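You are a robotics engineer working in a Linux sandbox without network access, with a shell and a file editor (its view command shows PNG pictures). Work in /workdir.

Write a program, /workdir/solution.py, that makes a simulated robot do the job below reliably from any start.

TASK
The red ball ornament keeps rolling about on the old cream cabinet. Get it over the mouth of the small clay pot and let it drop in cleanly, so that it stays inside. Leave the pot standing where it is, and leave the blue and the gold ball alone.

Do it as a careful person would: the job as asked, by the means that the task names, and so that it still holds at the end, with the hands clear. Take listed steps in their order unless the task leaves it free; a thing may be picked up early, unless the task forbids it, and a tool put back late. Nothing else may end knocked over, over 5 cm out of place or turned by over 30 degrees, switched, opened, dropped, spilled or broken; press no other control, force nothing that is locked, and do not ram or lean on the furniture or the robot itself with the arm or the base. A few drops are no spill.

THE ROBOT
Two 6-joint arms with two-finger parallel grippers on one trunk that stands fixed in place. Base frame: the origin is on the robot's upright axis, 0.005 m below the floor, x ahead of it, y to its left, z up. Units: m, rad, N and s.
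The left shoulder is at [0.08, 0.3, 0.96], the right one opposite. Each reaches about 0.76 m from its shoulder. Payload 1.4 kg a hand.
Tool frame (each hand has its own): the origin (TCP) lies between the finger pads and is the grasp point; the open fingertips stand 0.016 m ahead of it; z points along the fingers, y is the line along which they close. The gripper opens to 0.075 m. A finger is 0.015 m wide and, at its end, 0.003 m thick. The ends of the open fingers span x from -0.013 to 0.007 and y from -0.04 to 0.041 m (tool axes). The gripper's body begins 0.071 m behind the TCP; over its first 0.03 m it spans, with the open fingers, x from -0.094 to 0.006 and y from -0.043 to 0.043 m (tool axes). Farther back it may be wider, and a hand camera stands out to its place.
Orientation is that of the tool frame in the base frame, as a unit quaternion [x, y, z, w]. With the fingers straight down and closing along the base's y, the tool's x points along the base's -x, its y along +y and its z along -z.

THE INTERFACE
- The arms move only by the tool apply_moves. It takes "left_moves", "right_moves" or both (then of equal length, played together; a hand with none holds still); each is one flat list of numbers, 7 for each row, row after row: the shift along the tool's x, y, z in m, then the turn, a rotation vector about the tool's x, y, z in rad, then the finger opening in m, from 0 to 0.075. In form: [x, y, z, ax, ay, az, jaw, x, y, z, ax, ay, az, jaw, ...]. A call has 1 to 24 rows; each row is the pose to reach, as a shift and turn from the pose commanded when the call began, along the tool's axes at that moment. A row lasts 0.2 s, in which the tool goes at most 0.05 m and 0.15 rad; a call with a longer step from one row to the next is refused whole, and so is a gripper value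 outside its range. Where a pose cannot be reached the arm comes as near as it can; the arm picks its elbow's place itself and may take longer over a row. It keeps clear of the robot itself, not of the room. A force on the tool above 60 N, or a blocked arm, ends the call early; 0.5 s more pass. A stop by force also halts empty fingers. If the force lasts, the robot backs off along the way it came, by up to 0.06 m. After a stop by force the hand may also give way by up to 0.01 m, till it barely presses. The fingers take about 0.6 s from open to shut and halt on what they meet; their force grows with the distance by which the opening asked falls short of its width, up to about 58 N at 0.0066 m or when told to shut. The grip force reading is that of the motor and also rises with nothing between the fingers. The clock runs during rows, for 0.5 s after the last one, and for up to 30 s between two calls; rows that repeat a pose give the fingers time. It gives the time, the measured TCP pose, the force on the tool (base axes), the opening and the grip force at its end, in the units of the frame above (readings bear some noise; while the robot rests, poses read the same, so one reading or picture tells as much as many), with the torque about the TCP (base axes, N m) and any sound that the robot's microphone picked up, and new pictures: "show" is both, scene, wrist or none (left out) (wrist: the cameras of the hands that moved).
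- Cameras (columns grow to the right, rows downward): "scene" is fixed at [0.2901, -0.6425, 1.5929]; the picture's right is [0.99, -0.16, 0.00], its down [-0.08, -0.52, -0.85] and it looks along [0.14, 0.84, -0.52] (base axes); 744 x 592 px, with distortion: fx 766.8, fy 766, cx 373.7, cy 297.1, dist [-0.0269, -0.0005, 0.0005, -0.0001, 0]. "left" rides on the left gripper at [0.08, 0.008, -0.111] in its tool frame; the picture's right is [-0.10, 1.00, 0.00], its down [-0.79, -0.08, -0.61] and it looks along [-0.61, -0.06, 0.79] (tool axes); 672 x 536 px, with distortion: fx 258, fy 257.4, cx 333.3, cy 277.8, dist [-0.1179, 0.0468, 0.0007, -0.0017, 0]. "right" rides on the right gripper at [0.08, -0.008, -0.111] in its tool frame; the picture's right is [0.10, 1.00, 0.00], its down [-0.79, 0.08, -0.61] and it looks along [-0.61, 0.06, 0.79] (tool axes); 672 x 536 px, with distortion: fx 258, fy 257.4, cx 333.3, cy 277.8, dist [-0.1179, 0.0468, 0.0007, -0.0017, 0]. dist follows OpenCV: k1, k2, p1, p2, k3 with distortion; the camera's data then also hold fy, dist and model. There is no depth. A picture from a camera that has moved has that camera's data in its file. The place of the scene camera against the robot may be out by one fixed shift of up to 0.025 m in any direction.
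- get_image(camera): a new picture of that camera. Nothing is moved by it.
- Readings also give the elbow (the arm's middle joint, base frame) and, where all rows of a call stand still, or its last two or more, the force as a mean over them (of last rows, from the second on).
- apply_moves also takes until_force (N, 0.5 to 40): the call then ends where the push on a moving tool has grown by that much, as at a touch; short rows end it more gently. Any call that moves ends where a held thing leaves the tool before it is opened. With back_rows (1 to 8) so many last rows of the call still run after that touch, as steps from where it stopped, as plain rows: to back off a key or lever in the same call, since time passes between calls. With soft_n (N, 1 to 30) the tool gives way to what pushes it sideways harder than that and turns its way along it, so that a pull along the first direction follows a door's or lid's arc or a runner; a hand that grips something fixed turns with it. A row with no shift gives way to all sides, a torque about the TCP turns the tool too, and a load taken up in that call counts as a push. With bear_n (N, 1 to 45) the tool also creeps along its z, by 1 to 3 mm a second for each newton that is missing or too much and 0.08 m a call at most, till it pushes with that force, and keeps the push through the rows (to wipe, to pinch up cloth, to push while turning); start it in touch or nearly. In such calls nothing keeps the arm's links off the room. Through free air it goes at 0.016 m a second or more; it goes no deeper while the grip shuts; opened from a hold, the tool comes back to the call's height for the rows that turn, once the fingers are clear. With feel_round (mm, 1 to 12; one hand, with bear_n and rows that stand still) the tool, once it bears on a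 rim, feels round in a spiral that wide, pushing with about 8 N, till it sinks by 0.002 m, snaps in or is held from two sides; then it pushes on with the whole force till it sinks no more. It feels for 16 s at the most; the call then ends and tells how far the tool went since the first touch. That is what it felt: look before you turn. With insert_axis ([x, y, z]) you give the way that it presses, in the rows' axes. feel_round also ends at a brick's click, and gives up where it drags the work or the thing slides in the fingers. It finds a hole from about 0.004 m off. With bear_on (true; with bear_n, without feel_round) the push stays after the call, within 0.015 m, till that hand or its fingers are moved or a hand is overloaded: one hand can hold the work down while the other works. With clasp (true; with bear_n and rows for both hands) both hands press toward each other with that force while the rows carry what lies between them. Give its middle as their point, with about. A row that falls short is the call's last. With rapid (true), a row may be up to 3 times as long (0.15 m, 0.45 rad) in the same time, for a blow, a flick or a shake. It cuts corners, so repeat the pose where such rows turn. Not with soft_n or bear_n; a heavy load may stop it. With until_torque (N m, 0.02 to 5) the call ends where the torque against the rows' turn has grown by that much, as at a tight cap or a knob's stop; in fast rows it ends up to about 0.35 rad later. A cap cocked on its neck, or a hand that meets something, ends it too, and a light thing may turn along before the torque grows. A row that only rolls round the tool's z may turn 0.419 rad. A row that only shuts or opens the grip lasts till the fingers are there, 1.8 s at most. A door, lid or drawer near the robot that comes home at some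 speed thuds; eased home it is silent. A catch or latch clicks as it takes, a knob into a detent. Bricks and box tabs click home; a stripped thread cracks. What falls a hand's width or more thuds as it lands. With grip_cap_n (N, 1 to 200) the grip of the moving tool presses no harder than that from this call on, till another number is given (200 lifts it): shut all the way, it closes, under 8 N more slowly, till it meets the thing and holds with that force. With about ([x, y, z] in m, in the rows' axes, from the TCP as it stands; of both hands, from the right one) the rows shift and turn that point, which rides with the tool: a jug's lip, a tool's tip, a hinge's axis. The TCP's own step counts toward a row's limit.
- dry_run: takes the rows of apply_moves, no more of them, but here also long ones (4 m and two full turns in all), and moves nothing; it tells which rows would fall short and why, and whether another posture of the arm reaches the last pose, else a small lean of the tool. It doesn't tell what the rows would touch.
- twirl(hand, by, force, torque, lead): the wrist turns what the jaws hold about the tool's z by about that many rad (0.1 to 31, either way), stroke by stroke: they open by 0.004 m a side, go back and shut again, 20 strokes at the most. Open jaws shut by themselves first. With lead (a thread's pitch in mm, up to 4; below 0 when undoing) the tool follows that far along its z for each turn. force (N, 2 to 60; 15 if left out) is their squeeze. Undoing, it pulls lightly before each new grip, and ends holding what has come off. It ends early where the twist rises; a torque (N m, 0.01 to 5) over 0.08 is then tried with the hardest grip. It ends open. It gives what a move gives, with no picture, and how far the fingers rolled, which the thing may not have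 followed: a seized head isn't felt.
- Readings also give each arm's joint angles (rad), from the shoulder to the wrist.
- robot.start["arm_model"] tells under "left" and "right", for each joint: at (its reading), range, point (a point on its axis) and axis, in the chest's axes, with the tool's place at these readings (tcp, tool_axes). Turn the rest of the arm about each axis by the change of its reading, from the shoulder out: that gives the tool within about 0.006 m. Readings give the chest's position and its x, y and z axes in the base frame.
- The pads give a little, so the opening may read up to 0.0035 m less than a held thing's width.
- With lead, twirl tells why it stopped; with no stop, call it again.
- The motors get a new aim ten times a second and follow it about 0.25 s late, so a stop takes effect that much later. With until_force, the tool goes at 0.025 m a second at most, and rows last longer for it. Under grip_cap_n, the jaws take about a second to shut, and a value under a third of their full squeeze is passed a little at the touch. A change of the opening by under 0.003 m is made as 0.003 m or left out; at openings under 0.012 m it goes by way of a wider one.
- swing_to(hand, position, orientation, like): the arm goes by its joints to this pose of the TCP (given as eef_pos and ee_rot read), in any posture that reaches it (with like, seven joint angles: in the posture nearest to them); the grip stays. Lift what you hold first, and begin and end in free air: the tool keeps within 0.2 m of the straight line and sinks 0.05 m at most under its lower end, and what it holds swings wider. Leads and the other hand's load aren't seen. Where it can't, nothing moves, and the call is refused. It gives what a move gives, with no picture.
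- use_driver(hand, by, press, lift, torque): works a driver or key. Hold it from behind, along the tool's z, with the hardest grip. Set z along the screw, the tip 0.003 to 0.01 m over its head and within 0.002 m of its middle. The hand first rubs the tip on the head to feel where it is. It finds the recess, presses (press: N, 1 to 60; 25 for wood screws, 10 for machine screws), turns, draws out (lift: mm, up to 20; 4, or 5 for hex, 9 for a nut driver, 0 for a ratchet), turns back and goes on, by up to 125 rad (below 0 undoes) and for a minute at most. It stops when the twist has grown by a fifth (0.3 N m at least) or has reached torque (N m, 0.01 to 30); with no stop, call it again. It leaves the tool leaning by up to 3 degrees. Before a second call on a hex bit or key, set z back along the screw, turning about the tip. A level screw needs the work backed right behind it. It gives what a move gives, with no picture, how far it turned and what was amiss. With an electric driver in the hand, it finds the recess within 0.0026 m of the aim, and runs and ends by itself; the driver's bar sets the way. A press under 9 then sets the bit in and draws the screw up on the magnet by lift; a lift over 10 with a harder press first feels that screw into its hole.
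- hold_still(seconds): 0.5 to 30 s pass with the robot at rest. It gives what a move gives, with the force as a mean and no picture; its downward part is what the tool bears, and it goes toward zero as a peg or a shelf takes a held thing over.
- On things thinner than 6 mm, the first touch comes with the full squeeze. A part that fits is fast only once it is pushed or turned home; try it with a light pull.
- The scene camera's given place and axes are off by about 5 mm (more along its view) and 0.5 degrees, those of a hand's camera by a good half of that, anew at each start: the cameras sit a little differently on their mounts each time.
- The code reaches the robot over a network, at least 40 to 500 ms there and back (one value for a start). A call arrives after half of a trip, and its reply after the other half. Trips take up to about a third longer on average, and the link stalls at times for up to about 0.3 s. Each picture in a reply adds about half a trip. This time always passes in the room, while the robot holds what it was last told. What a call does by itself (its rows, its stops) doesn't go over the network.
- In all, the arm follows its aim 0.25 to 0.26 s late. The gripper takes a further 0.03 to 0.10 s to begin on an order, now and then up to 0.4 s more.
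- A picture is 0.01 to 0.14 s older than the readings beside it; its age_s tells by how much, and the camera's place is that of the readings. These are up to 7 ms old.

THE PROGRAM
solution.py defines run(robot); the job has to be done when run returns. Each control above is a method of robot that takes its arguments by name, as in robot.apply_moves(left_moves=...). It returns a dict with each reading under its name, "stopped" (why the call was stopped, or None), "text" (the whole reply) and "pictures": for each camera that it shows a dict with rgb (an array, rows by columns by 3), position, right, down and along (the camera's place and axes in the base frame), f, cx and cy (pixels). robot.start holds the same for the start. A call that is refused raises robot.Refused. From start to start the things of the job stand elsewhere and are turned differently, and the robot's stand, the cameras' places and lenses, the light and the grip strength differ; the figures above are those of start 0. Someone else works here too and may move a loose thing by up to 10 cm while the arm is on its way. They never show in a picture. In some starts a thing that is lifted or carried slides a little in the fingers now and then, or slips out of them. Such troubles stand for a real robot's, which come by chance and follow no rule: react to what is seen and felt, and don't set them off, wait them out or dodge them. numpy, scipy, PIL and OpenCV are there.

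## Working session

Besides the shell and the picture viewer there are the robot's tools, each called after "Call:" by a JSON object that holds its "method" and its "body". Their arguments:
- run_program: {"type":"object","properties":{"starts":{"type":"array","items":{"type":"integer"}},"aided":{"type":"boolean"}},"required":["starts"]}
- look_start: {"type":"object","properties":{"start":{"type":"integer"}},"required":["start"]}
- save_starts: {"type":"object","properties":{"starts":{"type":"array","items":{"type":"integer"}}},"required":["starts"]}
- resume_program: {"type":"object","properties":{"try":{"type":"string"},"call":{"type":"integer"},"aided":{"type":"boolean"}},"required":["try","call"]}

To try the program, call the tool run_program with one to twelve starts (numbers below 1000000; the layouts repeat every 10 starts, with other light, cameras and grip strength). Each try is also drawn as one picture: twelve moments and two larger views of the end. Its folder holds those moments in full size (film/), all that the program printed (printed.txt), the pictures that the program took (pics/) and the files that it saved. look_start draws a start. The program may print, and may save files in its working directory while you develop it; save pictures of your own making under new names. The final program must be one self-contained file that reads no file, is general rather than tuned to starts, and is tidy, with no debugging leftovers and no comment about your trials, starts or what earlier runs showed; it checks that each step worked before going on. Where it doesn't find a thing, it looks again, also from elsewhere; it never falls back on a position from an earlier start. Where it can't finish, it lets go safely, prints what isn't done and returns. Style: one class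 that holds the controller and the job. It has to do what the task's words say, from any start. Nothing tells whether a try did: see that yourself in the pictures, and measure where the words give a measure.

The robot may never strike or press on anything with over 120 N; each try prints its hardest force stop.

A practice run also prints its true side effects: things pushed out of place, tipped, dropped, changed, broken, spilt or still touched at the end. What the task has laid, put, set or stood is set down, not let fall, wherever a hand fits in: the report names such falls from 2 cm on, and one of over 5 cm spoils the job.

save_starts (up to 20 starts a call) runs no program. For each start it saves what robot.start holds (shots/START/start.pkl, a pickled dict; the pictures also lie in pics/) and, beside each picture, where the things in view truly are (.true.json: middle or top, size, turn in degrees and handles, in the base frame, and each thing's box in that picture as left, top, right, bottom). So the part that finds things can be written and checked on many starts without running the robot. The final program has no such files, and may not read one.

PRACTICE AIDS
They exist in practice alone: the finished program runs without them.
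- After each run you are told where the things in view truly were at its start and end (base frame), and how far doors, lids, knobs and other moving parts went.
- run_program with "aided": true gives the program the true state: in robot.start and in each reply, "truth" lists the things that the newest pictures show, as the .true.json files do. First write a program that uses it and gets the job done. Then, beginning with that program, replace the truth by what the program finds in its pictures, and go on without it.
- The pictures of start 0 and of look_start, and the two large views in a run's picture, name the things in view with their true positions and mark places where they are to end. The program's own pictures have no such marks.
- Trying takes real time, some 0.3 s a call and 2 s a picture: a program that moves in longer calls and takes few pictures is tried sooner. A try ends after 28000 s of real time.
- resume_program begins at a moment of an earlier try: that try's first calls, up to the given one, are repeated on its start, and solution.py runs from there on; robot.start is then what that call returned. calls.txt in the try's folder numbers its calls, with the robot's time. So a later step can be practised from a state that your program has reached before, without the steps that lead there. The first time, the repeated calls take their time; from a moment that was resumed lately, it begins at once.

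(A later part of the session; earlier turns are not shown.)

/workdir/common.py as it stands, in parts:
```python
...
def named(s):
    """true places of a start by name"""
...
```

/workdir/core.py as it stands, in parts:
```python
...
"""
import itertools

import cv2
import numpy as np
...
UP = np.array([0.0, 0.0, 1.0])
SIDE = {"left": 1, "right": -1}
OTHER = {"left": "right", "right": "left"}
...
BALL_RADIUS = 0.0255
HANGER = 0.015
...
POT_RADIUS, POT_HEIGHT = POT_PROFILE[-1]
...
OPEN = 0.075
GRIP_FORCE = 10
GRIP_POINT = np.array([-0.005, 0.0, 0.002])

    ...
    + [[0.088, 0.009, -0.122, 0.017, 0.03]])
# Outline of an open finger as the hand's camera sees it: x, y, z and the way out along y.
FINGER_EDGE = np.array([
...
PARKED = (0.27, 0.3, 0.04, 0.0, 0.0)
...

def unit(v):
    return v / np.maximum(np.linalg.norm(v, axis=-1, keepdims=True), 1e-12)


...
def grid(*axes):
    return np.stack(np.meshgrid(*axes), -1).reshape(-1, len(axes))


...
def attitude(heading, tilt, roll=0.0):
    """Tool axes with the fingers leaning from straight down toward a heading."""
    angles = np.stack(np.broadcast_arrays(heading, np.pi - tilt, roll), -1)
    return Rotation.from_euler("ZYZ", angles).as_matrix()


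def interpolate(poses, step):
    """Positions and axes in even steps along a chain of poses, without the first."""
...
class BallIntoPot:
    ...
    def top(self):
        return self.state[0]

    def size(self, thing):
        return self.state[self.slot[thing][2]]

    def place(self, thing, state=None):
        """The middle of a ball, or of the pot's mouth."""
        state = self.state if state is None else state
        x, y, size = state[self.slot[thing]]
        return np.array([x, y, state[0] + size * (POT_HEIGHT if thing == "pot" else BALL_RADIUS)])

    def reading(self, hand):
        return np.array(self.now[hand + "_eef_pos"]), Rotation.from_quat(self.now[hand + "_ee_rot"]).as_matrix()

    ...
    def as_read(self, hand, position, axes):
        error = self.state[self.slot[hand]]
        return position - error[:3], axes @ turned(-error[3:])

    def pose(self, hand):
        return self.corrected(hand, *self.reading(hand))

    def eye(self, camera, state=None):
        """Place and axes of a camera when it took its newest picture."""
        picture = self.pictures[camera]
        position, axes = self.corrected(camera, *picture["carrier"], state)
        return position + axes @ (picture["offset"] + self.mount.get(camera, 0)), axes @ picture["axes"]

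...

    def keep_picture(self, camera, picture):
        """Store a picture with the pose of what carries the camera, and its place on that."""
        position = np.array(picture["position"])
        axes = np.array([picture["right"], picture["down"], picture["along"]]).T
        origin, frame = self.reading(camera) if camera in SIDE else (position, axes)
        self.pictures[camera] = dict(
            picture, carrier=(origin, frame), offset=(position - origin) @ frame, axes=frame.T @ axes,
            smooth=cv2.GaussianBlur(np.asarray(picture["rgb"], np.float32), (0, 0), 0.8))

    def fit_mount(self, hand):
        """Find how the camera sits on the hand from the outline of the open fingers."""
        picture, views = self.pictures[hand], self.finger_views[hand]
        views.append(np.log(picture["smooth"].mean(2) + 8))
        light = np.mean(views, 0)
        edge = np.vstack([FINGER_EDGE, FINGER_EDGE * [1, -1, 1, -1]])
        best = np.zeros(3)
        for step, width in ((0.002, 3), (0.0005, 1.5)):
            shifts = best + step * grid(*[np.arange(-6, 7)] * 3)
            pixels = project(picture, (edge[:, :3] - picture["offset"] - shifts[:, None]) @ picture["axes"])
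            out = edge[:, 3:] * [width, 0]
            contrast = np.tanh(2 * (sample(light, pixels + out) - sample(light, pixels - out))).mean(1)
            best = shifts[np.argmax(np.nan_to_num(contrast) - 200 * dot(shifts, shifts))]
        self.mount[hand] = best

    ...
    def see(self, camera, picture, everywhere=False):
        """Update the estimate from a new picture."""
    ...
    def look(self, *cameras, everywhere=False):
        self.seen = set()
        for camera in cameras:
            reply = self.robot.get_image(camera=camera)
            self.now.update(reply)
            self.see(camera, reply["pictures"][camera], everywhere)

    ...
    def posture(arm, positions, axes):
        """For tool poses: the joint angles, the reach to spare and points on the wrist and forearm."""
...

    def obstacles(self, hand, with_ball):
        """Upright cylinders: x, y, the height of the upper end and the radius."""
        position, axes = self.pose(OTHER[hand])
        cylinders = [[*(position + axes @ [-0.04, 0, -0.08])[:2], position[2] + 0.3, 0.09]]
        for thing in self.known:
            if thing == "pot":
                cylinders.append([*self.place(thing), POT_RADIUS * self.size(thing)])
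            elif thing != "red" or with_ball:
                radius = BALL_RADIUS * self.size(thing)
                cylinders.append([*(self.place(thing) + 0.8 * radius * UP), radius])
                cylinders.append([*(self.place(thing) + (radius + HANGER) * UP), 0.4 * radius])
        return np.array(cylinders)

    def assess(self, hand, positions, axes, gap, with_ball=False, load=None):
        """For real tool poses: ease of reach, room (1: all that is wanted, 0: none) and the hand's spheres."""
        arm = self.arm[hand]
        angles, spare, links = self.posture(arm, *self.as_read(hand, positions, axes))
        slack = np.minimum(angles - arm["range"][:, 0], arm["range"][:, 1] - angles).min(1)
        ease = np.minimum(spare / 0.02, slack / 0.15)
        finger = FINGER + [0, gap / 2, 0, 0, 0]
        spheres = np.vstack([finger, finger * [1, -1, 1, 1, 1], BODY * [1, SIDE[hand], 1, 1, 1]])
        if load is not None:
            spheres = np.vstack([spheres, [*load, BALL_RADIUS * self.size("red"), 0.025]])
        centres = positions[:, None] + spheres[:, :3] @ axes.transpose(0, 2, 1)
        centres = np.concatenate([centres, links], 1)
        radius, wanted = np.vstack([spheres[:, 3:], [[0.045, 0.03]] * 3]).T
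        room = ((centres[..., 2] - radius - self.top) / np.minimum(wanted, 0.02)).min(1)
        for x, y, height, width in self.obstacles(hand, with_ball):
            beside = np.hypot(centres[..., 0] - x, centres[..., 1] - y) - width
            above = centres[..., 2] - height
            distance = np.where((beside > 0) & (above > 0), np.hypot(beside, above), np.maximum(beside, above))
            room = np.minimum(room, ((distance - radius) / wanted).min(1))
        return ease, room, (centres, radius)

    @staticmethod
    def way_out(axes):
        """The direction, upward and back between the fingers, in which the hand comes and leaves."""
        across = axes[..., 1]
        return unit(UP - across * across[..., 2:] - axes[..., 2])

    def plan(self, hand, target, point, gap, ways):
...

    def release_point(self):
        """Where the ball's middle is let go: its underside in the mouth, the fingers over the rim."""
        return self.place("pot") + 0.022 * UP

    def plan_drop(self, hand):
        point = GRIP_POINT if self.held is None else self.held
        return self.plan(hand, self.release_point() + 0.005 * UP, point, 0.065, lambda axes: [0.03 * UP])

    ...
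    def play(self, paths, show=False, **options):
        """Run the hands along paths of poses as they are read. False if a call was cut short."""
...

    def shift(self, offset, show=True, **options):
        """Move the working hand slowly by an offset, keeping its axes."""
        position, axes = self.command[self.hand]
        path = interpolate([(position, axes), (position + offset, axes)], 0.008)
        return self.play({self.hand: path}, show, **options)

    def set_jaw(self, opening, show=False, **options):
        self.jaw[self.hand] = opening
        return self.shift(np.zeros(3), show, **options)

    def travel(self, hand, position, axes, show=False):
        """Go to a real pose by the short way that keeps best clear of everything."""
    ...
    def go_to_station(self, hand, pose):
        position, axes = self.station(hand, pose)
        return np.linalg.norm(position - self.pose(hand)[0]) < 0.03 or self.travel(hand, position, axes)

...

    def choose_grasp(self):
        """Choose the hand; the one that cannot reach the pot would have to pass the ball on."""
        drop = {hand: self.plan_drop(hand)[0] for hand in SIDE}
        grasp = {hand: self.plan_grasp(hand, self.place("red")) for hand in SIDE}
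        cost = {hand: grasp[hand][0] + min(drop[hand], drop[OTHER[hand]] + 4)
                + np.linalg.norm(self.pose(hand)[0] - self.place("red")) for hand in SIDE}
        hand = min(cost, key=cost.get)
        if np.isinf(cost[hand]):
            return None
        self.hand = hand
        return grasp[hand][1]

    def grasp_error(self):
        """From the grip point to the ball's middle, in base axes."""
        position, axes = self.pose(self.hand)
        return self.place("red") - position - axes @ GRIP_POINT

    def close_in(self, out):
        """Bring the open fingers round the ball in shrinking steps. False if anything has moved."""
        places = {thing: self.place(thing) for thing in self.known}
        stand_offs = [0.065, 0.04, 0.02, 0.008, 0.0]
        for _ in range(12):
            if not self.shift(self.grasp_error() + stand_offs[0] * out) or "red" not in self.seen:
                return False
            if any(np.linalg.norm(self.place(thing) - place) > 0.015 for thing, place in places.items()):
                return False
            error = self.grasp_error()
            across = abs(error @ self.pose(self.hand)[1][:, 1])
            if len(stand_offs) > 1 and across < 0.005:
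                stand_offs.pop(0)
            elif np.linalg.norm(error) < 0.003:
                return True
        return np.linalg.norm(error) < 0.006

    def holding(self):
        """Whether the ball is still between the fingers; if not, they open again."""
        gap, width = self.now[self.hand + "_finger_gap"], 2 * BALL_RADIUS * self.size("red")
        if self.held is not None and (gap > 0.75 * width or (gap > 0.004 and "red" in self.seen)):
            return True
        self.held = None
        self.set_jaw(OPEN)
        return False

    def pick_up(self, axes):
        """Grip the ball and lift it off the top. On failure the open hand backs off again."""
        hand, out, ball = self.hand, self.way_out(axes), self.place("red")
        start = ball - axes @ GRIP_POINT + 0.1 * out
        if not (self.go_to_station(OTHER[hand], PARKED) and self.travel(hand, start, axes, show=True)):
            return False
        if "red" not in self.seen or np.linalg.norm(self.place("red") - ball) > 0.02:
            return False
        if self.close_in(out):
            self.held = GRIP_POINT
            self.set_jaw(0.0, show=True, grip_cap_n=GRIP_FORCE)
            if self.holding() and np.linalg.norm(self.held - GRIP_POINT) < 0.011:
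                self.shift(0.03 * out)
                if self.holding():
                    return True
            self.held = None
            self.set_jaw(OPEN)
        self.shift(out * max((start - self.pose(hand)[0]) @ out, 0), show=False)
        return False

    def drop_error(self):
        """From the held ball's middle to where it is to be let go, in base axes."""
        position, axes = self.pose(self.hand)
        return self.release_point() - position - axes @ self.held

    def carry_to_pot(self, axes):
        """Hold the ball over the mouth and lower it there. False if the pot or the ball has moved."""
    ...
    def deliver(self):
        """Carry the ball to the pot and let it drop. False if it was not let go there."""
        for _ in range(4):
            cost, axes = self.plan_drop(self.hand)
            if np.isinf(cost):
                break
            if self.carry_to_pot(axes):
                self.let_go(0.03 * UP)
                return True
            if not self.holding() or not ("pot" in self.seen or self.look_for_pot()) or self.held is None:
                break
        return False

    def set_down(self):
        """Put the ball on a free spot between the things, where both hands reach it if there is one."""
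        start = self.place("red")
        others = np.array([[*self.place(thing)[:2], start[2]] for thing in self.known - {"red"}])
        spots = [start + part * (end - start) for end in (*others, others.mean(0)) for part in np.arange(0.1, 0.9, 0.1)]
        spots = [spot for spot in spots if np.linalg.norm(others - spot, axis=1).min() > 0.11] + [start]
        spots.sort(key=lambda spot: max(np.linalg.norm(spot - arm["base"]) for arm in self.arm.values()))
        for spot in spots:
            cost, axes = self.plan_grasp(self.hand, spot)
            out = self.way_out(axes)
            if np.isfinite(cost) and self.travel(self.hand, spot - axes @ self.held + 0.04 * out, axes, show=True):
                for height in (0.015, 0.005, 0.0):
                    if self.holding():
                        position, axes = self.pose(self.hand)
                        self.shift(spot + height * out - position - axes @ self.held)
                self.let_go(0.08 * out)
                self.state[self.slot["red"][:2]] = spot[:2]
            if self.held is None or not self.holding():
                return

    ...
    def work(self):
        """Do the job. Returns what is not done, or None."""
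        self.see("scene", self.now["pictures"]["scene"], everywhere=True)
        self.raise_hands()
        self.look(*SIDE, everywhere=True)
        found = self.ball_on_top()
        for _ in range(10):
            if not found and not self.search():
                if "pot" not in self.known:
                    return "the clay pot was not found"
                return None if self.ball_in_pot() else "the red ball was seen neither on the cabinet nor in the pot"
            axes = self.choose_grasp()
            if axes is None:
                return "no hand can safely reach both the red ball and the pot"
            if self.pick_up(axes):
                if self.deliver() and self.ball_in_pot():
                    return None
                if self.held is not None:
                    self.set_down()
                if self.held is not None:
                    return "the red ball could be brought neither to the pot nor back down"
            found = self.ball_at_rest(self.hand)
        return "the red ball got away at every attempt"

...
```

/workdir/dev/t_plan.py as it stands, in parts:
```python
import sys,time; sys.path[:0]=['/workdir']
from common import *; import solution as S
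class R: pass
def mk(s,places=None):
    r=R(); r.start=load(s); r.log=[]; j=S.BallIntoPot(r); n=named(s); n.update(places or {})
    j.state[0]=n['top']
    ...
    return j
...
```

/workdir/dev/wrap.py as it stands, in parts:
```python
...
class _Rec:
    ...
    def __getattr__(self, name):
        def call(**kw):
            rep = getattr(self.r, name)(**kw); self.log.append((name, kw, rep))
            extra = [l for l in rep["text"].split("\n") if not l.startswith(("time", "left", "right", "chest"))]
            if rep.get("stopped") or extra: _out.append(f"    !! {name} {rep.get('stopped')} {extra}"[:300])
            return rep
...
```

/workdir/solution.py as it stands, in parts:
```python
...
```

View /workdir/pics/hand3.png

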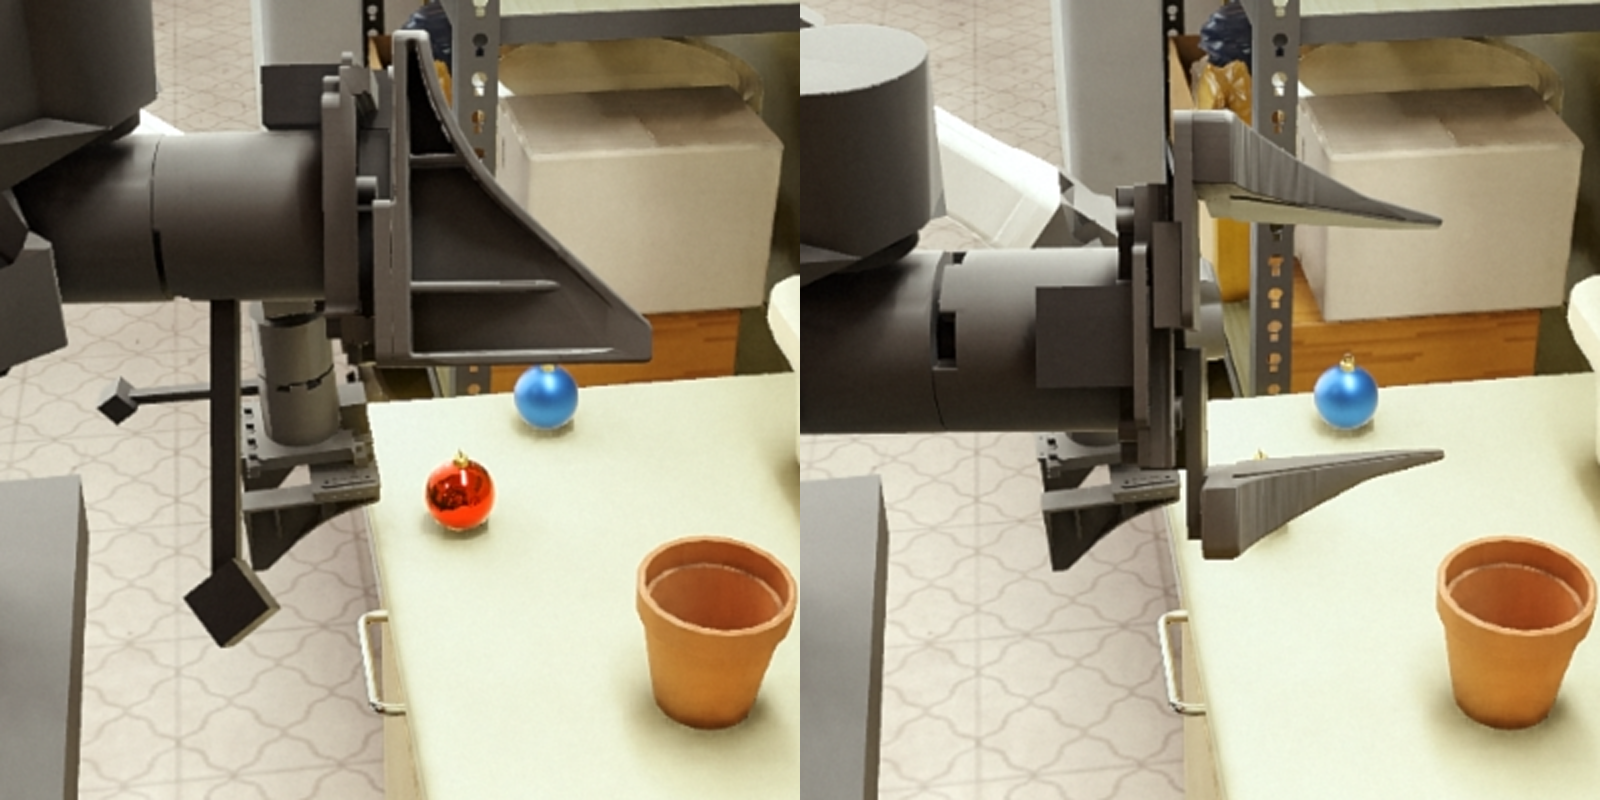

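```bash
cd /workdir && cat core.py dev/wrap.py > solution.py && cat > dev/t_l2b.py <<'E'
import sys; sys.path[:0]=['/workdir','/workdir/dev']
from t_plan import *
from scipy.optimize import differential_evolution as de
SL=[(0.016,-0.008,0.003),(0.0,-0.018,0.005),(-0.014,-0.029,0.008),(-0.028,-0.042,0.0145),(-0.042,-0.057,0.02),(-0.055,-0.092,0.025),(-0.069,-0.092,0.025)]
def model(gap,side):
    f=[[x,s*(gap/2+t),z,0] for z,x0,t in SL for x in np.linspace(x0,.007,6) for s in(1,-1)]
    b=[[x,y,-.086,0] for x in np.linspace(-.09,.004,5) for y in np.linspace(-.043,.043,7)]
    m=[[-.044,0,z,.03] for z in(-.11,-.14,-.17)]
    st=[[x,side*.009*(x+.044)/.13,-.121,.006] for x in np.arange(-.01,.08,.008)]
    return np.array(f+b+m+st+[[.087,side*.009,-.12,.017]])
def clear(j,hand,pos,axes,gap):
    sp=model(gap,S.SIDE[hand]); c=pos[:,None]+sp[:,:3]@axes.transpose(0,2,1)
    m=j.place('pot'); k=j.size('pot')
    r=np.hypot(c[...,0]-m[0],c[...,1]-m[1]); h=c[...,2]-j.top
    beside=r-k*np.interp(h/k,[0,.06,.066,.093],[.032,.043,.0486,.0495]); above=c[...,2]-m[2]
    d=np.where((beside>0)&(above>0),np.hypot(beside,above),np.maximum(beside,above))
    for t in('blue','gold'):
        d=np.minimum(d,np.linalg.norm(c-j.place(t),axis=-1)-.027); d=np.minimum(d,np.linalg.norm(c-j.place(t)-[0,0,.032],axis=-1)-.008)
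    d=np.minimum(d,h+.01)
    d=d-sp[:,3]
    return d.min(1),sp[d.argmin(1)]
for s in (2,6):
  j=mk(s)
  for hand in S.SIDE:
    target=j.place('red'); out=target-j.arm[hand]['base']
    for gp,gap in(([-.005,0,.002],.075),([-.003,0,.007],.075),([-.003,0,.007],.066),([0,0,.008],.066)):
        def f(v,full=False):
            v=np.radians(v.reshape(3,-1)); axes=S.attitude(np.arctan2(out[1],out[0])+v[0],v[1],v[2]); pos=target-axes@gp
            ease=j.assess(hand,pos,axes,gap)[0]; d,w=clear(j,hand,pos,axes,gap)
            if full: return ease,d,w,np.degrees(np.arcsin(axes[:,2,1]))
            return -(np.minimum(d,ease*.02)-.002*np.abs(axes[:,2,1]))
        r=de(f,[(-90,90),(0,90),(-180,180)],vectorized=True,updating='deferred',popsize=100,seed=0,polish=False,tol=1e-4,maxiter=200)
        print(s,hand,gp,gap,np.round(r.x),[np.round(a,4).tolist() for a in f(r.x,True)])
E
python dev/t_l2b.py
```

```text
2 left [-0.005, 0, 0.002] 0.075 [-24.  33. -22.] [[0.477], [0.0095], [[0.007, -0.0625, -0.069, 0.0]], [-12.0211]]
2 left [-0.003, 0, 0.007] 0.075 [-29.  35. -30.] [[0.5818], [0.0116], [[0.007, 0.0405, 0.016, 0.0]], [-16.9007]]
2 left [-0.003, 0, 0.007] 0.066 [ -53.   40. -149.] [[0.6983], [0.014], [[0.007, 0.058, -0.069, 0.0]], [-19.7679]]
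2 left [0, 0, 0.008] 0.066 [ -54.   40. -152.] [[0.7151], [0.0143], [[-0.092, 0.058, -0.055, 0.0]], [-17.4243]]
2 right [-0.005, 0, 0.002] 0.075 [ 13.  46. 126.] [[0.0605], [0.0012], [[-0.008, -0.0405, 0.016, 0.0]], [35.6499]]
2 right [-0.003, 0, 0.007] 0.075 [ 13.  46. 126.] [[0.1877], [0.0038], [[-0.008, -0.0405, 0.016, 0.0]], [35.7429]]
2 right [-0.003, 0, 0.007] 0.066 [ 12.  47. 125.] [[0.2948], [0.0059], [[-0.008, -0.036, 0.016, 0.0]], [36.9528]]
2 right [0, 0, 0.008] 0.066 [ 12.  46. 127.] [[0.2992], [0.006], [[-0.008, -0.036, 0.016, 0.0]], [35.2287]]
6 left [-0.005, 0, 0.002] 0.075 [28. 53.  0.] [[1.2979], [0.018], [[0.007, -0.0405, 0.016, 0.0]], [0.0001]]
6 left [-0.003, 0, 0.007] 0.075 [-17.  52.   0.] [[1.6832], [0.0226], [[0.007, -0.0405, 0.016, 0.0]], [0.0]]
6 left [-0.003, 0, 0.007] 0.066 [23. 53.  0.] [[1.6402], [0.0226], [[0.007, -0.036, 0.016, 0.0]], [0.0]]
6 left [0, 0, 0.008] 0.066 [24. 53. -0.] [[1.5094], [0.0256], [[0.007, 0.036, 0.016, 0.0]], [-0.0]]
6 right [-0.005, 0, 0.002] 0.075 [ 2. 55. -7.] [[0.7135], [0.0143], [[0.007, 0.0405, 0.016, 0.0]], [-5.6383]]
6 right [-0.003, 0, 0.007] 0.075 [ 2. 56. -8.] [[0.8935], [0.0179], [[0.087, -0.009, -0.12, 0.017]], [-6.9548]]
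6 right [-0.003, 0, 0.007] 0.066 [ 3. 56. -9.] [[0.9024], [0.018], [[0.007, 0.036, 0.016, 0.0]], [-7.5718]]
6 right [0, 0, 0.008] 0.066 [  4.  57. -12.] [[0.9907], [0.0198], [[0.007, 0.036, 0.016, 0.0]], [-9.7149]]
```

```bash
cd /workdir && cp core.py dev/core_v1.py && python - <<'E'
import re
s=open('core.py').read()
def sub(a,b,new,incl=False):
    global s
    i=s.index(a); k=s.index(b,i)
    s=s[:i]+new+s[k:]
sub('GRIP_POINT = ','# Outline of an open finger','''GRIP_POINT = np.array([-0.004, 0.0, 0.004])
STAND_OFF = 0.085

# The hand in tool axes. A finger's back as points: x, y from the pad, z. The rest as spheres: x, y, z, radius.
FINGER = np.array([
    [x, thickness, z] for z, edge, thickness in (
        (0.016, -0.01, 0.003), (0.0, -0.018, 0.005), (-0.014, -0.029, 0.008), (-0.028, -0.042, 0.0145),
        (-0.042, -0.057, 0.02), (-0.055, -0.092, 0.025), (-0.069, -0.092, 0.025))
    for x in np.linspace(edge, 0.007, 2 + int(-edge / 0.025))])
BODY = np.array(
    [[x, y, -0.085, 0.014] for x in (-0.008, -0.044, -0.08) for y in (-0.032, 0.0, 0.032)]
    + [[-0.044, 0.0, z, 0.032] for z in (-0.12, -0.16)]
    + [[x, 0.006, -0.121, 0.007] for x in np.arange(0.0, 0.07, 0.011)]
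    + [[0.087, 0.009, -0.12, 0.017]])
''')
sub('    def keep_picture','    def fit_mount','''    def keep_picture(self, camera, picture):
        """Store a picture with the pose of what carries the camera, and its place on that."""
        position = np.array(picture["position"])
        axes = np.array([picture["right"], picture["down"], picture["along"]]).T
        if camera in self.pictures:
            offset, view = self.pictures[camera]["offset"], self.pictures[camera]["axes"]
        else:
            origin, frame = self.reading(camera) if camera in SIDE else (position, axes)
            offset, view = (position - origin) @ frame, frame.T @ axes
        frame = axes @ view.T
        self.pictures[camera] = dict(
            picture, carrier=(position - frame @ offset, frame), offset=offset, axes=view,
            smooth=cv2.GaussianBlur(np.asarray(picture["rgb"], np.float32), (0, 0), 0.8))

''')
sub('    def obstacles','    def release_point','''    def obstacles(self, hand, with_ball):
        """Upright cylinders: x, y, the height of the upper end, the radius and the rounding of its edge."""
        position, axes = self.pose(OTHER[hand])
        cylinders = [[*(position + axes @ [-0.04, 0, -0.08])[:2], position[2] + 0.3, 0.09, 0.0]]
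        for thing in self.known:
            if thing == "pot":
                cylinders.append([*self.place(thing), POT_RADIUS * self.size(thing), 0.0])
            elif thing != "red" or with_ball:
                radius = BALL_RADIUS * self.size(thing)
                cylinders.append([*(self.place(thing) + radius * UP), radius, radius])
                cylinders.append([*(self.place(thing) + (radius + HANGER) * UP), 0.4 * radius, 0.0])
        return cylinders

    def assess(self, hand, positions, axes, gap, with_ball=False, load=None):
        """For real tool poses: ease of reach, room (1: all that is wanted, 0: none) and the hand's spheres."""
        arm = self.arm[hand]
        angles, spare, links = self.posture(arm, *self.as_read(hand, positions, axes))
        slack = np.minimum(angles - arm["range"][:, 0], arm["range"][:, 1] - angles).min(1)
        ease = np.minimum(spare / 0.02, slack / 0.15)
        finger = np.c_[FINGER + [0, gap / 2, 0], np.zeros(len(FINGER))]
        spheres = np.vstack([finger, finger * [1, -1, 1, 1], BODY * [1, SIDE[hand], 1, 1]])
        wanted = np.minimum(0.006 + 0.16 * np.hypot(spheres[:, 0], spheres[:, 2]), 0.03)
        if load is not None:
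            spheres, wanted = np.vstack([spheres, [*load, BALL_RADIUS * self.size("red")]]), np.r_[wanted, 0.025]
        centres = np.concatenate([positions[:, None] + spheres[:, :3] @ axes.transpose(0, 2, 1), links], 1)
        radius, wanted = np.r_[spheres[:, 3], [0.045] * 3], np.r_[wanted, [0.03] * 3]
        room = ((centres[..., 2] - radius - self.top) / np.minimum(wanted, 0.02)).min(1)
        for x, y, height, width, rounding in self.obstacles(hand, with_ball):
            beside = np.maximum(np.sqrt((centres[..., 0] - x) ** 2 + (centres[..., 1] - y) ** 2) - width + rounding, -1)
            above = centres[..., 2] - height + rounding
            distance = np.where((beside > 0) & (above > 0), np.sqrt(beside ** 2 + above ** 2), np.maximum(beside, above))
            room = np.minimum(room, ((distance - rounding - radius) / wanted).min(1))
        return ease, room, (centres, radius)

    def plan(self, hand, target, point, gap, stand_off, steepness):
        """The best way to bring a point of the hand to a target; its cost is infinite where nothing fits.

        The hand comes from the stand-off along a line between its fingers: from
        behind them at steepness 0, from above at steepness 1."""
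        toward = target - self.arm[hand]["base"]

        def rate(choices):
            swing, tilt, roll, steep = choices.T
            axes = attitude(np.arctan2(toward[1], toward[0]) + swing, tilt, roll)
            across, steep = axes[:, :, 1], np.clip(steep, min(steepness), max(steepness))
            out = unit(steep[:, None] * (UP - across * across[:, 2:]) - (1 - steep[:, None]) * axes[:, :, 2])
            positions = target - axes @ point
            cost = (0.5 * swing ** 2 + 0.3 * roll ** 2 + 0.5 * (tilt - 0.55) ** 2 + 6 * across[:, 2] ** 2
                    + 0.2 * (steep - 0.5) ** 2)
            ease, room, (centres, radius) = self.assess(hand, positions, axes, gap)
            # What stands behind and beside the work is not mapped: keep to the robot's side of the target.
            beyond = (centres[..., 0] + radius).max(1) - max(target[0] + 0.03, 0.66)
            aside = (np.abs(centres[..., 1]) + radius).max(1) - max(abs(target[1]) + 0.07, 0.4)
            cost += 20 * (np.maximum(beyond, 0) + np.maximum(aside, 0))
            for part in (0.2, 0.5, 1.0):
                passing = self.assess(hand, positions + part * stand_off * out, axes, gap)
                ease, room = np.minimum((ease, room), passing[:2])
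            cost += 1.5 * (1 - np.minimum(ease, 1)) ** 2 + 6 * (1 - np.minimum(room, 1)) ** 2
            lack = np.maximum(0.15 - ease, 0) + np.maximum(0.15 - room, 0)
            return cost + 100 * lack + 10 * (lack > 0), lack, axes, out

        steps = np.array([0.2, 0.1, 0.3, 0.5])
        choices = grid(np.arange(-1.2, 1.3, 0.2), np.arange(0.2, 1.6, 0.1), np.arange(-ROLL, ROLL + 0.1, 0.3), steepness)
        for part in (0.5, 0.3, 0.15, 0.08, 0.04):
            best = choices[np.argsort(rate(choices)[0])[:8]]
            choices = (best[:, None] + part * steps * grid(*[[-1, 0, 1]] * 4)).reshape(-1, 4)
        cost, lack, axes, out = rate(choices)
        best = cost.argmin()
        return Approach(np.inf if lack[best] else cost[best], axes[best], out[best])

    def plan_grasp(self, hand, ball):
        return self.plan(hand, ball, GRIP_POINT, OPEN, STAND_OFF, (0.0, 0.8))

''')
s=s.replace('beside = np.maximum(np.sqrt((centres[..., 0] - x) ** 2 + (centres[..., 1] - y) ** 2) - width + rounding, -1)','beside = np.sqrt((centres[..., 0] - x) ** 2 + (centres[..., 1] - y) ** 2) - width + rounding')
s=s.replace('point, 0.065, lambda axes: [0.03 * UP])','point, 0.065, 0.03, (1.0,))')
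s=s.replace('import itertools\n','import itertools\nfrom collections import namedtuple\n')
s=s.replace('\n\ndef unit(v):','''
ROLL = 1.2
# A planned approach: its cost, the tool axes and the direction from which the hand comes.
Approach = namedtuple("Approach", "cost axes out")


def unit(v):''')
open('core.py','w').write(s)
E
cat core.py dev/wrap.py > solution.py; python dev/t_plan.py | cut -c1-170
```

```text
0 left grasp (0.000, <head -7 tilt 32 side 0>, [-0.2722, 0.0332, 0.9617]) drop (0.092, <head -27 tilt 48 side 0>, [-0.0, -0.0, 1.0]) view 165 ([0.5867, 0.1235, 1.0874], <
0 right grasp (3.467, <head 68 tilt 54 side 8>, [-0.1041, -0.464, 0.8797]) drop (0.140, <head 33 tilt 56 side 0>, [0.0, -0.0, 1.0]) view 90 ([0.5887, -0.0485, 1.0828], <h
1 left grasp (inf, <head -47 tilt 64 side 21>, [-0.545, 0.288, 0.7874]) drop (inf, <head -42 tilt 92 side -17>, [0.2009, 0.2164, 0.9554]) view 0 
1 right grasp (0.038, <head 10 tilt 46 side 0>, [-0.385, -0.0737, 0.92]) drop (0.051, <head 1 tilt 35 side 0>, [0.0, -0.0, 1.0]) view 404 ([0.5862, -0.2552, 1.0918], <hea
2 left grasp (3.206, <head -37 tilt 34 side -9>, [-0.3855, 0.3173, 0.8664]) drop (0.050, <head -22 tilt 32 side 0>, [-0.0, -0.0, 1.0]) view 622 ([0.5225, 0.1523, 1.0845],
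2 right grasp (inf, <head 41 tilt 56 side 23>, [-0.2856, -0.5037, 0.8153]) drop (0.120, <head 44 tilt 53 side 0>, [0.0, -0.0, 1.0]) view 50 ([0.5624, 0.0804, 1.1225], <he
3 left grasp (inf, <head -28 tilt 56 side -12>, [-0.3838, 0.3368, 0.8598]) drop (inf, <head -55 tilt 92 side 21>, [-0.2935, -0.2092, 0.9328]) view 0 
3 right grasp (0.070, <head 16 tilt 49 side 0>, [-0.4031, -0.1184, 0.9075]) drop (0.077, <head -0 tilt 45 side 0>, [-0.0, -0.0, 1.0]) view 178 ([0.596, -0.2221, 1.0821], 
4 left grasp (0.044, <head -45 tilt 48 side 0>, [-0.2944, 0.2919, 0.91]) drop (inf, <head -35 tilt 92 side -18>, [0.1804, 0.2481, 0.9518]) view 0 
4 right grasp (0.000, <head 17 tilt 32 side 0>, [-0.262, -0.0812, 0.9617]) drop (0.084, <head 8 tilt 46 side 0>, [0.0, -0.0, 1.0]) view 165 ([0.6018, -0.1435, 1.0779], <h
5 left grasp (0.000, <head -15 tilt 32 side 0>, [-0.2652, 0.0701, 0.9617]) drop (0.306, <head -26 tilt 72 side 0>, [-0.0, -0.0, 1.0]) view 16 ([0.6838, 0.0847, 1.0889], <
5 right grasp (0.122, <head 48 tilt 50 side -1>, [-0.2905, -0.3105, 0.9051]) drop (0.294, <head 25 tilt 71 side 0>, [0.0, -0.0, 1.0]) view 19 ([0.6835, -0.0938, 1.0893], 
6 left grasp (0.068, <head -10 tilt 48 side -1>, [-0.4296, 0.0839, 0.8991]) drop (0.229, <head -43 tilt 66 side 0>, [-0.0, -0.0, 1.0]) view 18 ([0.5805, -0.0785, 1.1135],
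6 right grasp (1.790, <head 31 tilt 53 side -6>, [-0.419, -0.1825, 0.8895]) drop (0.052, <head 17 tilt 36 side 0>, [0.0, -0.0, 1.0]) view 379 ([0.586, -0.1619, 1.1291], <
7 left grasp (0.000, <head -29 tilt 31 side 0>, [-0.2358, 0.1312, 0.9629]) drop (0.092, <head -42 tilt 48 side 0>, [-0.0, -0.0, 1.0]) view 143 ([0.5555, -0.0411, 1.0969],
7 right grasp (0.044, <head 22 tilt 34 side 0>, [-0.3293, -0.1312, 0.935]) drop (0.050, <head 25 tilt 32 side 0>, [0.0, -0.0, 1.0]) view 595 ([0.5317, -0.1143, 1.0825], <
8 left grasp (0.027, <head -34 tilt 45 side 0>, [-0.3447, 0.2304, 0.91]) drop (0.391, <head -51 tilt 79 side 0>, [-0.0, -0.0, 1.0]) view 3 ([0.5536, -0.1823, 1.102], <hea
8 right grasp (0.004, <head 25 tilt 36 side 0>, [-0.3055, -0.1448, 0.9411]) drop (0.050, <head 5 tilt 32 side 0>, [0.0, -0.0, 1.0]) view 679 ([0.5517, -0.2888, 1.1158], <
9 left grasp (0.007, <head -45 tilt 25 side 0>, [-0.1575, 0.1563, 0.9751]) drop (0.263, <head -69 tilt 64 side -2>, [0.0375, 0.0154, 0.9992]) view 37 ([0.4948, -0.1511, 1
9 right grasp (0.007, <head 33 tilt 25 side 0>, [-0.1859, -0.1229, 0.9748]) drop (0.050, <head 14 tilt 32 side 0>, [0.0, -0.0, 1.0]) view 846 ([0.4756, -0.1989, 1.1131], 
0.5206754207611084
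```

```bash
cd /workdir && cat > dev/t_mc.py <<'E'
import sys; sys.path[:0]=['/workdir','/workdir/dev']
from t_plan import *
rng=np.random.default_rng(0)
import collections
cnt=collections.Counter()
for s in range(10):
    n=named(s); j=mk(s); base=j.state.copy()
    for thing in('red','pot'):
        k=0
        while k<40:
            a=rng.uniform(0,6.283); d=rng.uniform(.03,.1); p=n[thing][:2]+d*np.array([np.cos(a),np.sin(a)])
            rad=lambda t:.05 if t=='pot' else .027
            if any(np.linalg.norm(p-n[t][:2])<rad(t)+rad(thing)+.015 for t in S.THINGS if t!=thing): continue
            if p[0]+rad(thing)>.7 and p[1]>0.0: continue
            k+=1; j.state=base.copy(); j.state[j.slot[thing][:2]]=p
            res=[]
            for roll in(1.2,3.0):
                S.ROLL=roll
                g={h:j.plan_grasp(h,j.place('red')).cost for h in S.SIDE}; dr={h:j.plan_drop(h).cost for h in S.SIDE}
                r='ok' if any(np.isfinite(g[h]+dr[h]) for h in S.SIDE) else 'nograsp' if np.isinf(min(g.values())) else 'nodrop' if np.isinf(min(dr.values())) else 'relay'
                res.append(r)
                if r=='ok': break
            cnt[thing,tuple(res)]+=1
            if res!=['ok']: print(s,thing,res,np.round(j.place('red')[:2],3),'pot rel',np.round(j.place('pot')[:2]-j.place('red')[:2],3),'blue rel',np.round(j.place('blue')[:2]-j.place('red')[:2],3))
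print(cnt)
E
python dev/t_mc.py | tail -70
```

```text
1 red ['nograsp', 'nograsp'] [ 0.734 -0.082] pot rel [-0.166 -0.207] blue rel [-0.185  0.089]
2 pot ['nograsp', 'nograsp'] [0.611 0.13 ] pot rel [-0.097  0.021] blue rel [-0.076  0.248]
2 pot ['nograsp', 'nograsp'] [0.611 0.13 ] pot rel [-0.091  0.033] blue rel [-0.076  0.248]
2 pot ['nograsp', 'nograsp'] [0.611 0.13 ] pot rel [-0.096  0.032] blue rel [-0.076  0.248]
2 pot ['nograsp', 'nograsp'] [0.611 0.13 ] pot rel [-0.091  0.022] blue rel [-0.076  0.248]
3 red ['nograsp', 'nograsp'] [ 0.71  -0.036] pot rel [-0.087 -0.267] blue rel [-0.167  0.063]
3 red ['nograsp', 'nograsp'] [ 0.729 -0.069] pot rel [-0.106 -0.234] blue rel [-0.186  0.096]
3 red ['nograsp', 'nograsp'] [ 0.707 -0.021] pot rel [-0.084 -0.282] blue rel [-0.164  0.048]
3 red ['nograsp', 'nograsp'] [ 0.7   -0.007] pot rel [-0.077 -0.296] blue rel [-0.157  0.034]
3 red ['nograsp', 'nograsp'] [ 0.699 -0.014] pot rel [-0.076 -0.289] blue rel [-0.156  0.041]
Counter({('pot', ('ok',)): 396, ('red', ('ok',)): 394, ('red', ('nograsp', 'nograsp')): 6, ('pot', ('nograsp', 'nograsp')): 4})
```

```bash
cd /workdir && python - <<'E'
s=open('core.py').read()
def rep(a,b):
    global s
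    assert s.count(a)==1,(a,s.count(a)); s=s.replace(a,b)
def sub(a,b,new):
    global s
    i=s.index(a); k=s.index(b,i)
    s=s[:i]+new+s[k:]
rep('ROLL = 1.2\n','')
rep('np.arange(-ROLL, ROLL + 0.1, 0.3)','np.arange(-1.2, 1.3, 0.3)')
sub('    def shift(','    def set_jaw','''    def shift(self, offset, axes=None, show=True, **options):
        """Move the working hand slowly by an offset, and turn it to the real axes if they are given."""
        position, frame = self.command[self.hand]
        turn = np.eye(3) if axes is None else self.pose(self.hand)[1].T @ axes
        path = interpolate([(position, frame), (position + offset, frame @ turn)], 0.008)
        return self.play({self.hand: path}, show, **options)

''')
rep('self.shift(np.zeros(3), show, **options)','self.shift(np.zeros(3), show=show, **options)')
sub('    def choose_grasp','    def grasp_error','''    def choose_grasp(self):
        """Choose the hand and its approach; a hand that cannot reach the pot has to pass the ball on."""
        drop = {hand: self.plan_drop(hand).cost for hand in SIDE}
        grasp = {hand: self.plan_grasp(hand, self.place("red")) for hand in SIDE}
        cost = {hand: grasp[hand].cost + min(drop[hand], drop[OTHER[hand]] + 4)
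                + np.linalg.norm(self.pose(hand)[0] - self.place("red")) for hand in SIDE}
        hand = min(cost, key=cost.get)
        if np.isinf(cost[hand]):
            return None
        self.hand = hand
        return grasp[hand]

''')
sub('    def close_in','    def holding','''    def close_in(self, grasp):
        """Bring the open fingers round the ball in shrinking steps. False if the ball or the room is gone."""
        ball = self.place("red")
        stand_offs = [0.06, 0.04, 0.02, 0.008, 0.0]
        for _ in range(12):
            axes = grasp.axes if stand_offs[0] > 0.03 else None
            if not self.shift(self.grasp_error() + stand_offs[0] * grasp.out, axes) or "red" not in self.seen:
                return False
            goal = self.place("red") - grasp.axes @ GRIP_POINT
            room = self.assess(self.hand, goal[None], grasp.axes[None], OPEN)[1][0]
            if room < 0.05 or np.linalg.norm((self.place("red") - ball)[:2]) > 0.015:
                return False
            error = self.grasp_error()
            across = abs(error @ self.pose(self.hand)[1][:, 1])
            if len(stand_offs) > 1 and across < 0.005:
                stand_offs.pop(0)
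            elif np.linalg.norm(error) < 0.003:
                return True
        return np.linalg.norm(error) < 0.006

''')
sub('    def pick_up','    def drop_error','''    def pick_up(self, grasp):
        """Grip the ball and lift it off the top. On failure the open hand backs off again."""
        hand, out, ball = self.hand, grasp.out, self.place("red")
        start = ball - grasp.axes @ GRIP_POINT + STAND_OFF * out
        if not (self.go_to_station(OTHER[hand], PARKED) and self.travel(hand, start, grasp.axes, show=True)):
            return False
        if "red" not in self.seen or np.linalg.norm(self.place("red") - ball) > 0.02:
            return False
        if self.close_in(grasp):
            self.held = GRIP_POINT
            self.set_jaw(0.0, show=True, grip_cap_n=GRIP_FORCE)
            if self.holding() and np.linalg.norm(self.held - GRIP_POINT) < 0.011:
                self.shift(0.04 * out)
                if self.holding():
                    return True
            self.held = None
            self.set_jaw(OPEN)
        self.shift(out * max((start - self.pose(hand)[0]) @ out, 0), show=False)
        return False

''')
rep('''            cost, axes = self.plan_drop(self.hand)
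            if np.isinf(cost):
                break
            if self.carry_to_pot(axes):''','''            drop = self.plan_drop(self.hand)
            if np.isinf(drop.cost):
                break
            if self.carry_to_pot(drop.axes):''')
rep('''            cost, axes = self.plan_grasp(self.hand, spot)
            out = self.way_out(axes)
''','''            cost, axes, out = self.plan_grasp(self.hand, spot)
''')
rep('''            axes = self.choose_grasp()
            if axes is None:''','''            grasp = self.choose_grasp()
            if grasp is None:''')
rep('if self.pick_up(axes):','if self.pick_up(grasp):')
rep('''            reply = self.robot.get_image(camera=camera)
            self.now.update(reply)
            self.see(camera, reply["pictures"][camera], everywhere)''','''            self.see(camera, self.robot.get_image(camera=camera)["pictures"][camera], everywhere)''')
open('core.py','w').write(s)
w=open('dev/wrap.py').read()
w=w.replace('("time", "left", "right", "chest")','("time", "left", "right", "chest", "taken")')
open('dev/wrap.py','w').write(w)
E
cat core.py dev/wrap.py > solution.py; python -c "import solution"
```

```text
(no output)
```

Call:
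{"method": "run_program", "body": {"starts": [0], "aided": true}}

```text
start 0: the program ran to its end; ended at 45 s after 20 calls; force stops 0; side effects: none; picture: runs/008_start0/film.png
truly, at the start (base frame, m): ball ornament middle [0.455, 0.252, 0.935], turned 93.0 degrees; clay pot middle [0.577, 0.04, 0.952], turned -117.0 degrees; ball ornament middle [0.549, 0.376, 0.935], turned 179.0 degrees; old cabinet left drawer middle [0.567, 0.232, 0.761], slid to 0.0 (shut 0.0, open 0.38); old cabinet right drawer middle [0.56, -0.147, 0.761], slid to 0.0 (shut 0.0, open 0.38); ball ornament middle [0.718, -0.195, 0.935], turned 179.0 degrees
truly, at the end (base frame, m): ball ornament middle [0.576, 0.038, 0.94], turned 55.0 degrees; clay pot middle [0.577, 0.04, 0.952], turned -117.0 degrees; ball ornament middle [0.549, 0.376, 0.935], turned 179.0 degrees; old cabinet left drawer middle [0.567, 0.232, 0.761], slid to 0.0 (shut 0.0, open 0.38); old cabinet right drawer middle [0.56, -0.147, 0.761], slid to 0.0 (shut 0.0, open 0.38)
truly, parts that move: old cabinet left drawer slides from 0 (shut) to 380 (open) mm: 0 at the start, 0 to 0 on the way, 0 at the end; old cabinet right drawer slides from 0 (shut) to 380 (open) mm: 0 at the start, 0 to 0 on the way, 0 at the end
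Done: the red ball lies in the clay pot.
```

```bash
cd /workdir && cut -c1-260 runs/008_start0/trace.txt; ls runs/008_start0/pics | grep png | tr '\n' ' '
```

```text
      0.0 #0 see(scene, {..}) -> None pot[0.584, 0.061] blue[0.557, 0.4] gold[0.728, -0.172] red[0.462, 0.276] top 0.9016 size 0.994 0.981 [0.1s]
      3.7 #2 see(left, {..}, True) -> None pot[0.577, 0.048] blue[0.549, 0.382] gold[0.719, -0.183] top 0.8996 size 0.984 0.965 gerr [  91.6   56.7 -235.1] [0.1s]
      3.7 #3 see(right, {..}, True) -> None pot[0.575, 0.043] blue[0.547, 0.378] gold[0.716, -0.189] red[0.455, 0.257] top 0.8999 size 0.987 0.966 [0.2s]
  3.7 #3 plan_drop(left) -> (0.091, <head -27 tilt 48 side 0>, [-0.0, -0.0, 1.0]) [0.1s]
  3.7 #3 plan_drop(right) -> (0.129, <head 33 tilt 54 side 0>, [0.0, -0.0, 1.0]) [0.1s]
  3.7 #3 plan_grasp(left, [0.4549, 0.2573, 0.9251]) -> (0.000, <head -6 tilt 32 side 0>, [-0.2727, 0.0296, 0.9617]) [0.2s]
  3.7 #3 plan_grasp(right, [0.4549, 0.2573, 0.9251]) -> (inf, <head 96 tilt 74 side 41>, [0.3729, -0.7455, 0.5524]) [0.2s]
  3.7 #3 choose_grasp() -> (0.000, <head -6 tilt 32 side 0>, [-0.2727, 0.0296, 0.9617]) [0.5s]
  8.0 #4 travel(right, [0.27, -0.3, 0.9399], <head 0 tilt 0 side 0>) -> True [0.1s]
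     10.5 #5 see(left, {..}) -> None pot[0.574, 0.042] blue[0.545, 0.374] gold[0.715, -0.189] red[0.454, 0.251] top 0.9027 size 0.983 0.960 gerr [ 23.6  -5.4 -79. ] [0.1s]
 10.5 #5 travel(left, [0.4263, 0.2604, 1.0081], <head -6 tilt 32 side 0>) -> True [0.2s]
     12.1 #6 see(left, {..}) -> None pot[0.573, 0.043] blue[0.545, 0.373] gold[0.714, -0.189] red[0.453, 0.251] top 0.9027 size 0.982 0.960 gerr [ 14.8  -5.  -57.6] [0.2s]
     13.8 #7 see(left, {..}) -> None pot[0.573, 0.043] blue[0.545, 0.373] gold[0.714, -0.189] red[0.454, 0.251] top 0.9023 size 0.983 0.961 gerr [ 10.5  -2.4 -38.7] [0.1s]
     15.5 #8 see(left, {..}) -> None pot[0.573, 0.043] blue[0.544, 0.372] gold[0.714, -0.189] red[0.452, 0.251] top 0.9022 size 0.980 0.963 gerr [  2.7  -1.1 -18.6] [0.1s]
     16.9 #9 see(left, {..}) -> None pot[0.573, 0.044] blue[0.544, 0.372] gold[0.715, -0.189] red[0.452, 0.251] top 0.9019 size 0.978 0.965 gerr [ 0.9  1.1 -7.5] [0.1s]
     18.1 #10 see(left, {..}) -> None blue[0.545, 0.372] gold[0.715, -0.189] red[0.452, 0.251] top 0.9017 size 0.978 0.966 gerr [-0.2  0.7 -0.8] [0.1s]
 18.1 #10 close_in((0.000, <head -6 tilt 32 side 0>, [-0.2727, 0.0296, 0.9617])) -> True [0.8s]
     20.9 #11 see(left, {..}) -> None pot[0.573, 0.044] blue[0.544, 0.372] gold[0.715, -0.189] top 0.9016 size 0.979 0.966 held [-4.  0.  4.] derr [ 121.4 -206.8   86.2] gap 0.0524 [0.1s]
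     22.9 #12 see(left, {..}) -> None pot[0.574, 0.044] blue[0.545, 0.373] gold[0.715, -0.189] top 0.9011 size 0.980 0.967 held [-4.  0.  4.] derr [ 135.1 -208.7   61.8] gap 0.0524 [0.1s]
 22.9 #12 pick_up((0.000, <head -6 tilt 32 side 0>, [-0.2727, 0.0296, 0.9617])) -> True [1.4s]
 22.9 #12 plan_drop(left) -> (0.100, <head -26 tilt 50 side 0>, [-0.0, -0.0, 1.0]) [0.1s]
     27.9 #13 see(left, {..}) -> None pot[0.574, 0.044] gold[0.715, -0.189] top 0.9013 size 0.981 0.967 held [-4.  0.  4.] derr [  5.9   1.9 -40.9] gap 0.0524 [0.1s]
 27.9 #13 travel(left, [0.5685, 0.0468, 1.0475], <head -26 tilt 50 side 0>) -> True [0.2s]
     29.5 #14 see(left, {..}) -> None pot[0.573, 0.044] gold[0.714, -0.188] top 0.9019 size 0.979 0.965 held [-4.  0.  4.] derr [  1.2   4.1 -18.4] gap 0.0524 [0.1s]
     30.8 #15 see(left, {..}) -> None pot[0.573, 0.043] gold[0.714, -0.188] top 0.9021 size 0.979 0.965 held [-4.  0.  4.] derr [0.4 1.5 2.2] gap 0.0524 [0.1s]
 30.8 #15 carry_to_pot(<head -26 tilt 50 side 0>) -> True [0.4s]
 35.0 #18 deliver() -> True [0.5s]
     39.5 #19 see(left, {..}) -> None pot[0.576, 0.041] gold[0.711, -0.19] top 0.9028 size 0.978 0.964 gerr [-115.9  271.7 -188. ] [0.1s]
 39.5 #19 travel(left, [0.572, -0.0147, 1.111], <head -12 tilt 60 side 60>) -> True [0.2s]
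 39.5 #19 shows_ball_in_pot(left) -> True [0.0s]
 39.5 #19 ball_in_pot() -> True [0.2s]
 45.0 #20 travel(left, [0.27, 0.3, 0.9428], <head 0 tilt 0 side 0>) -> True [0.1s]
000_left.png 000_right.png 000_scene.png 002_left.png 003_right.png 006_left.png 007_left.png 008_left.png 010_left.png 011_left.png 012_left.png 013_left.png 015_left.png 016_left.png 018_left.png 019_left.png 024_left.png 
```

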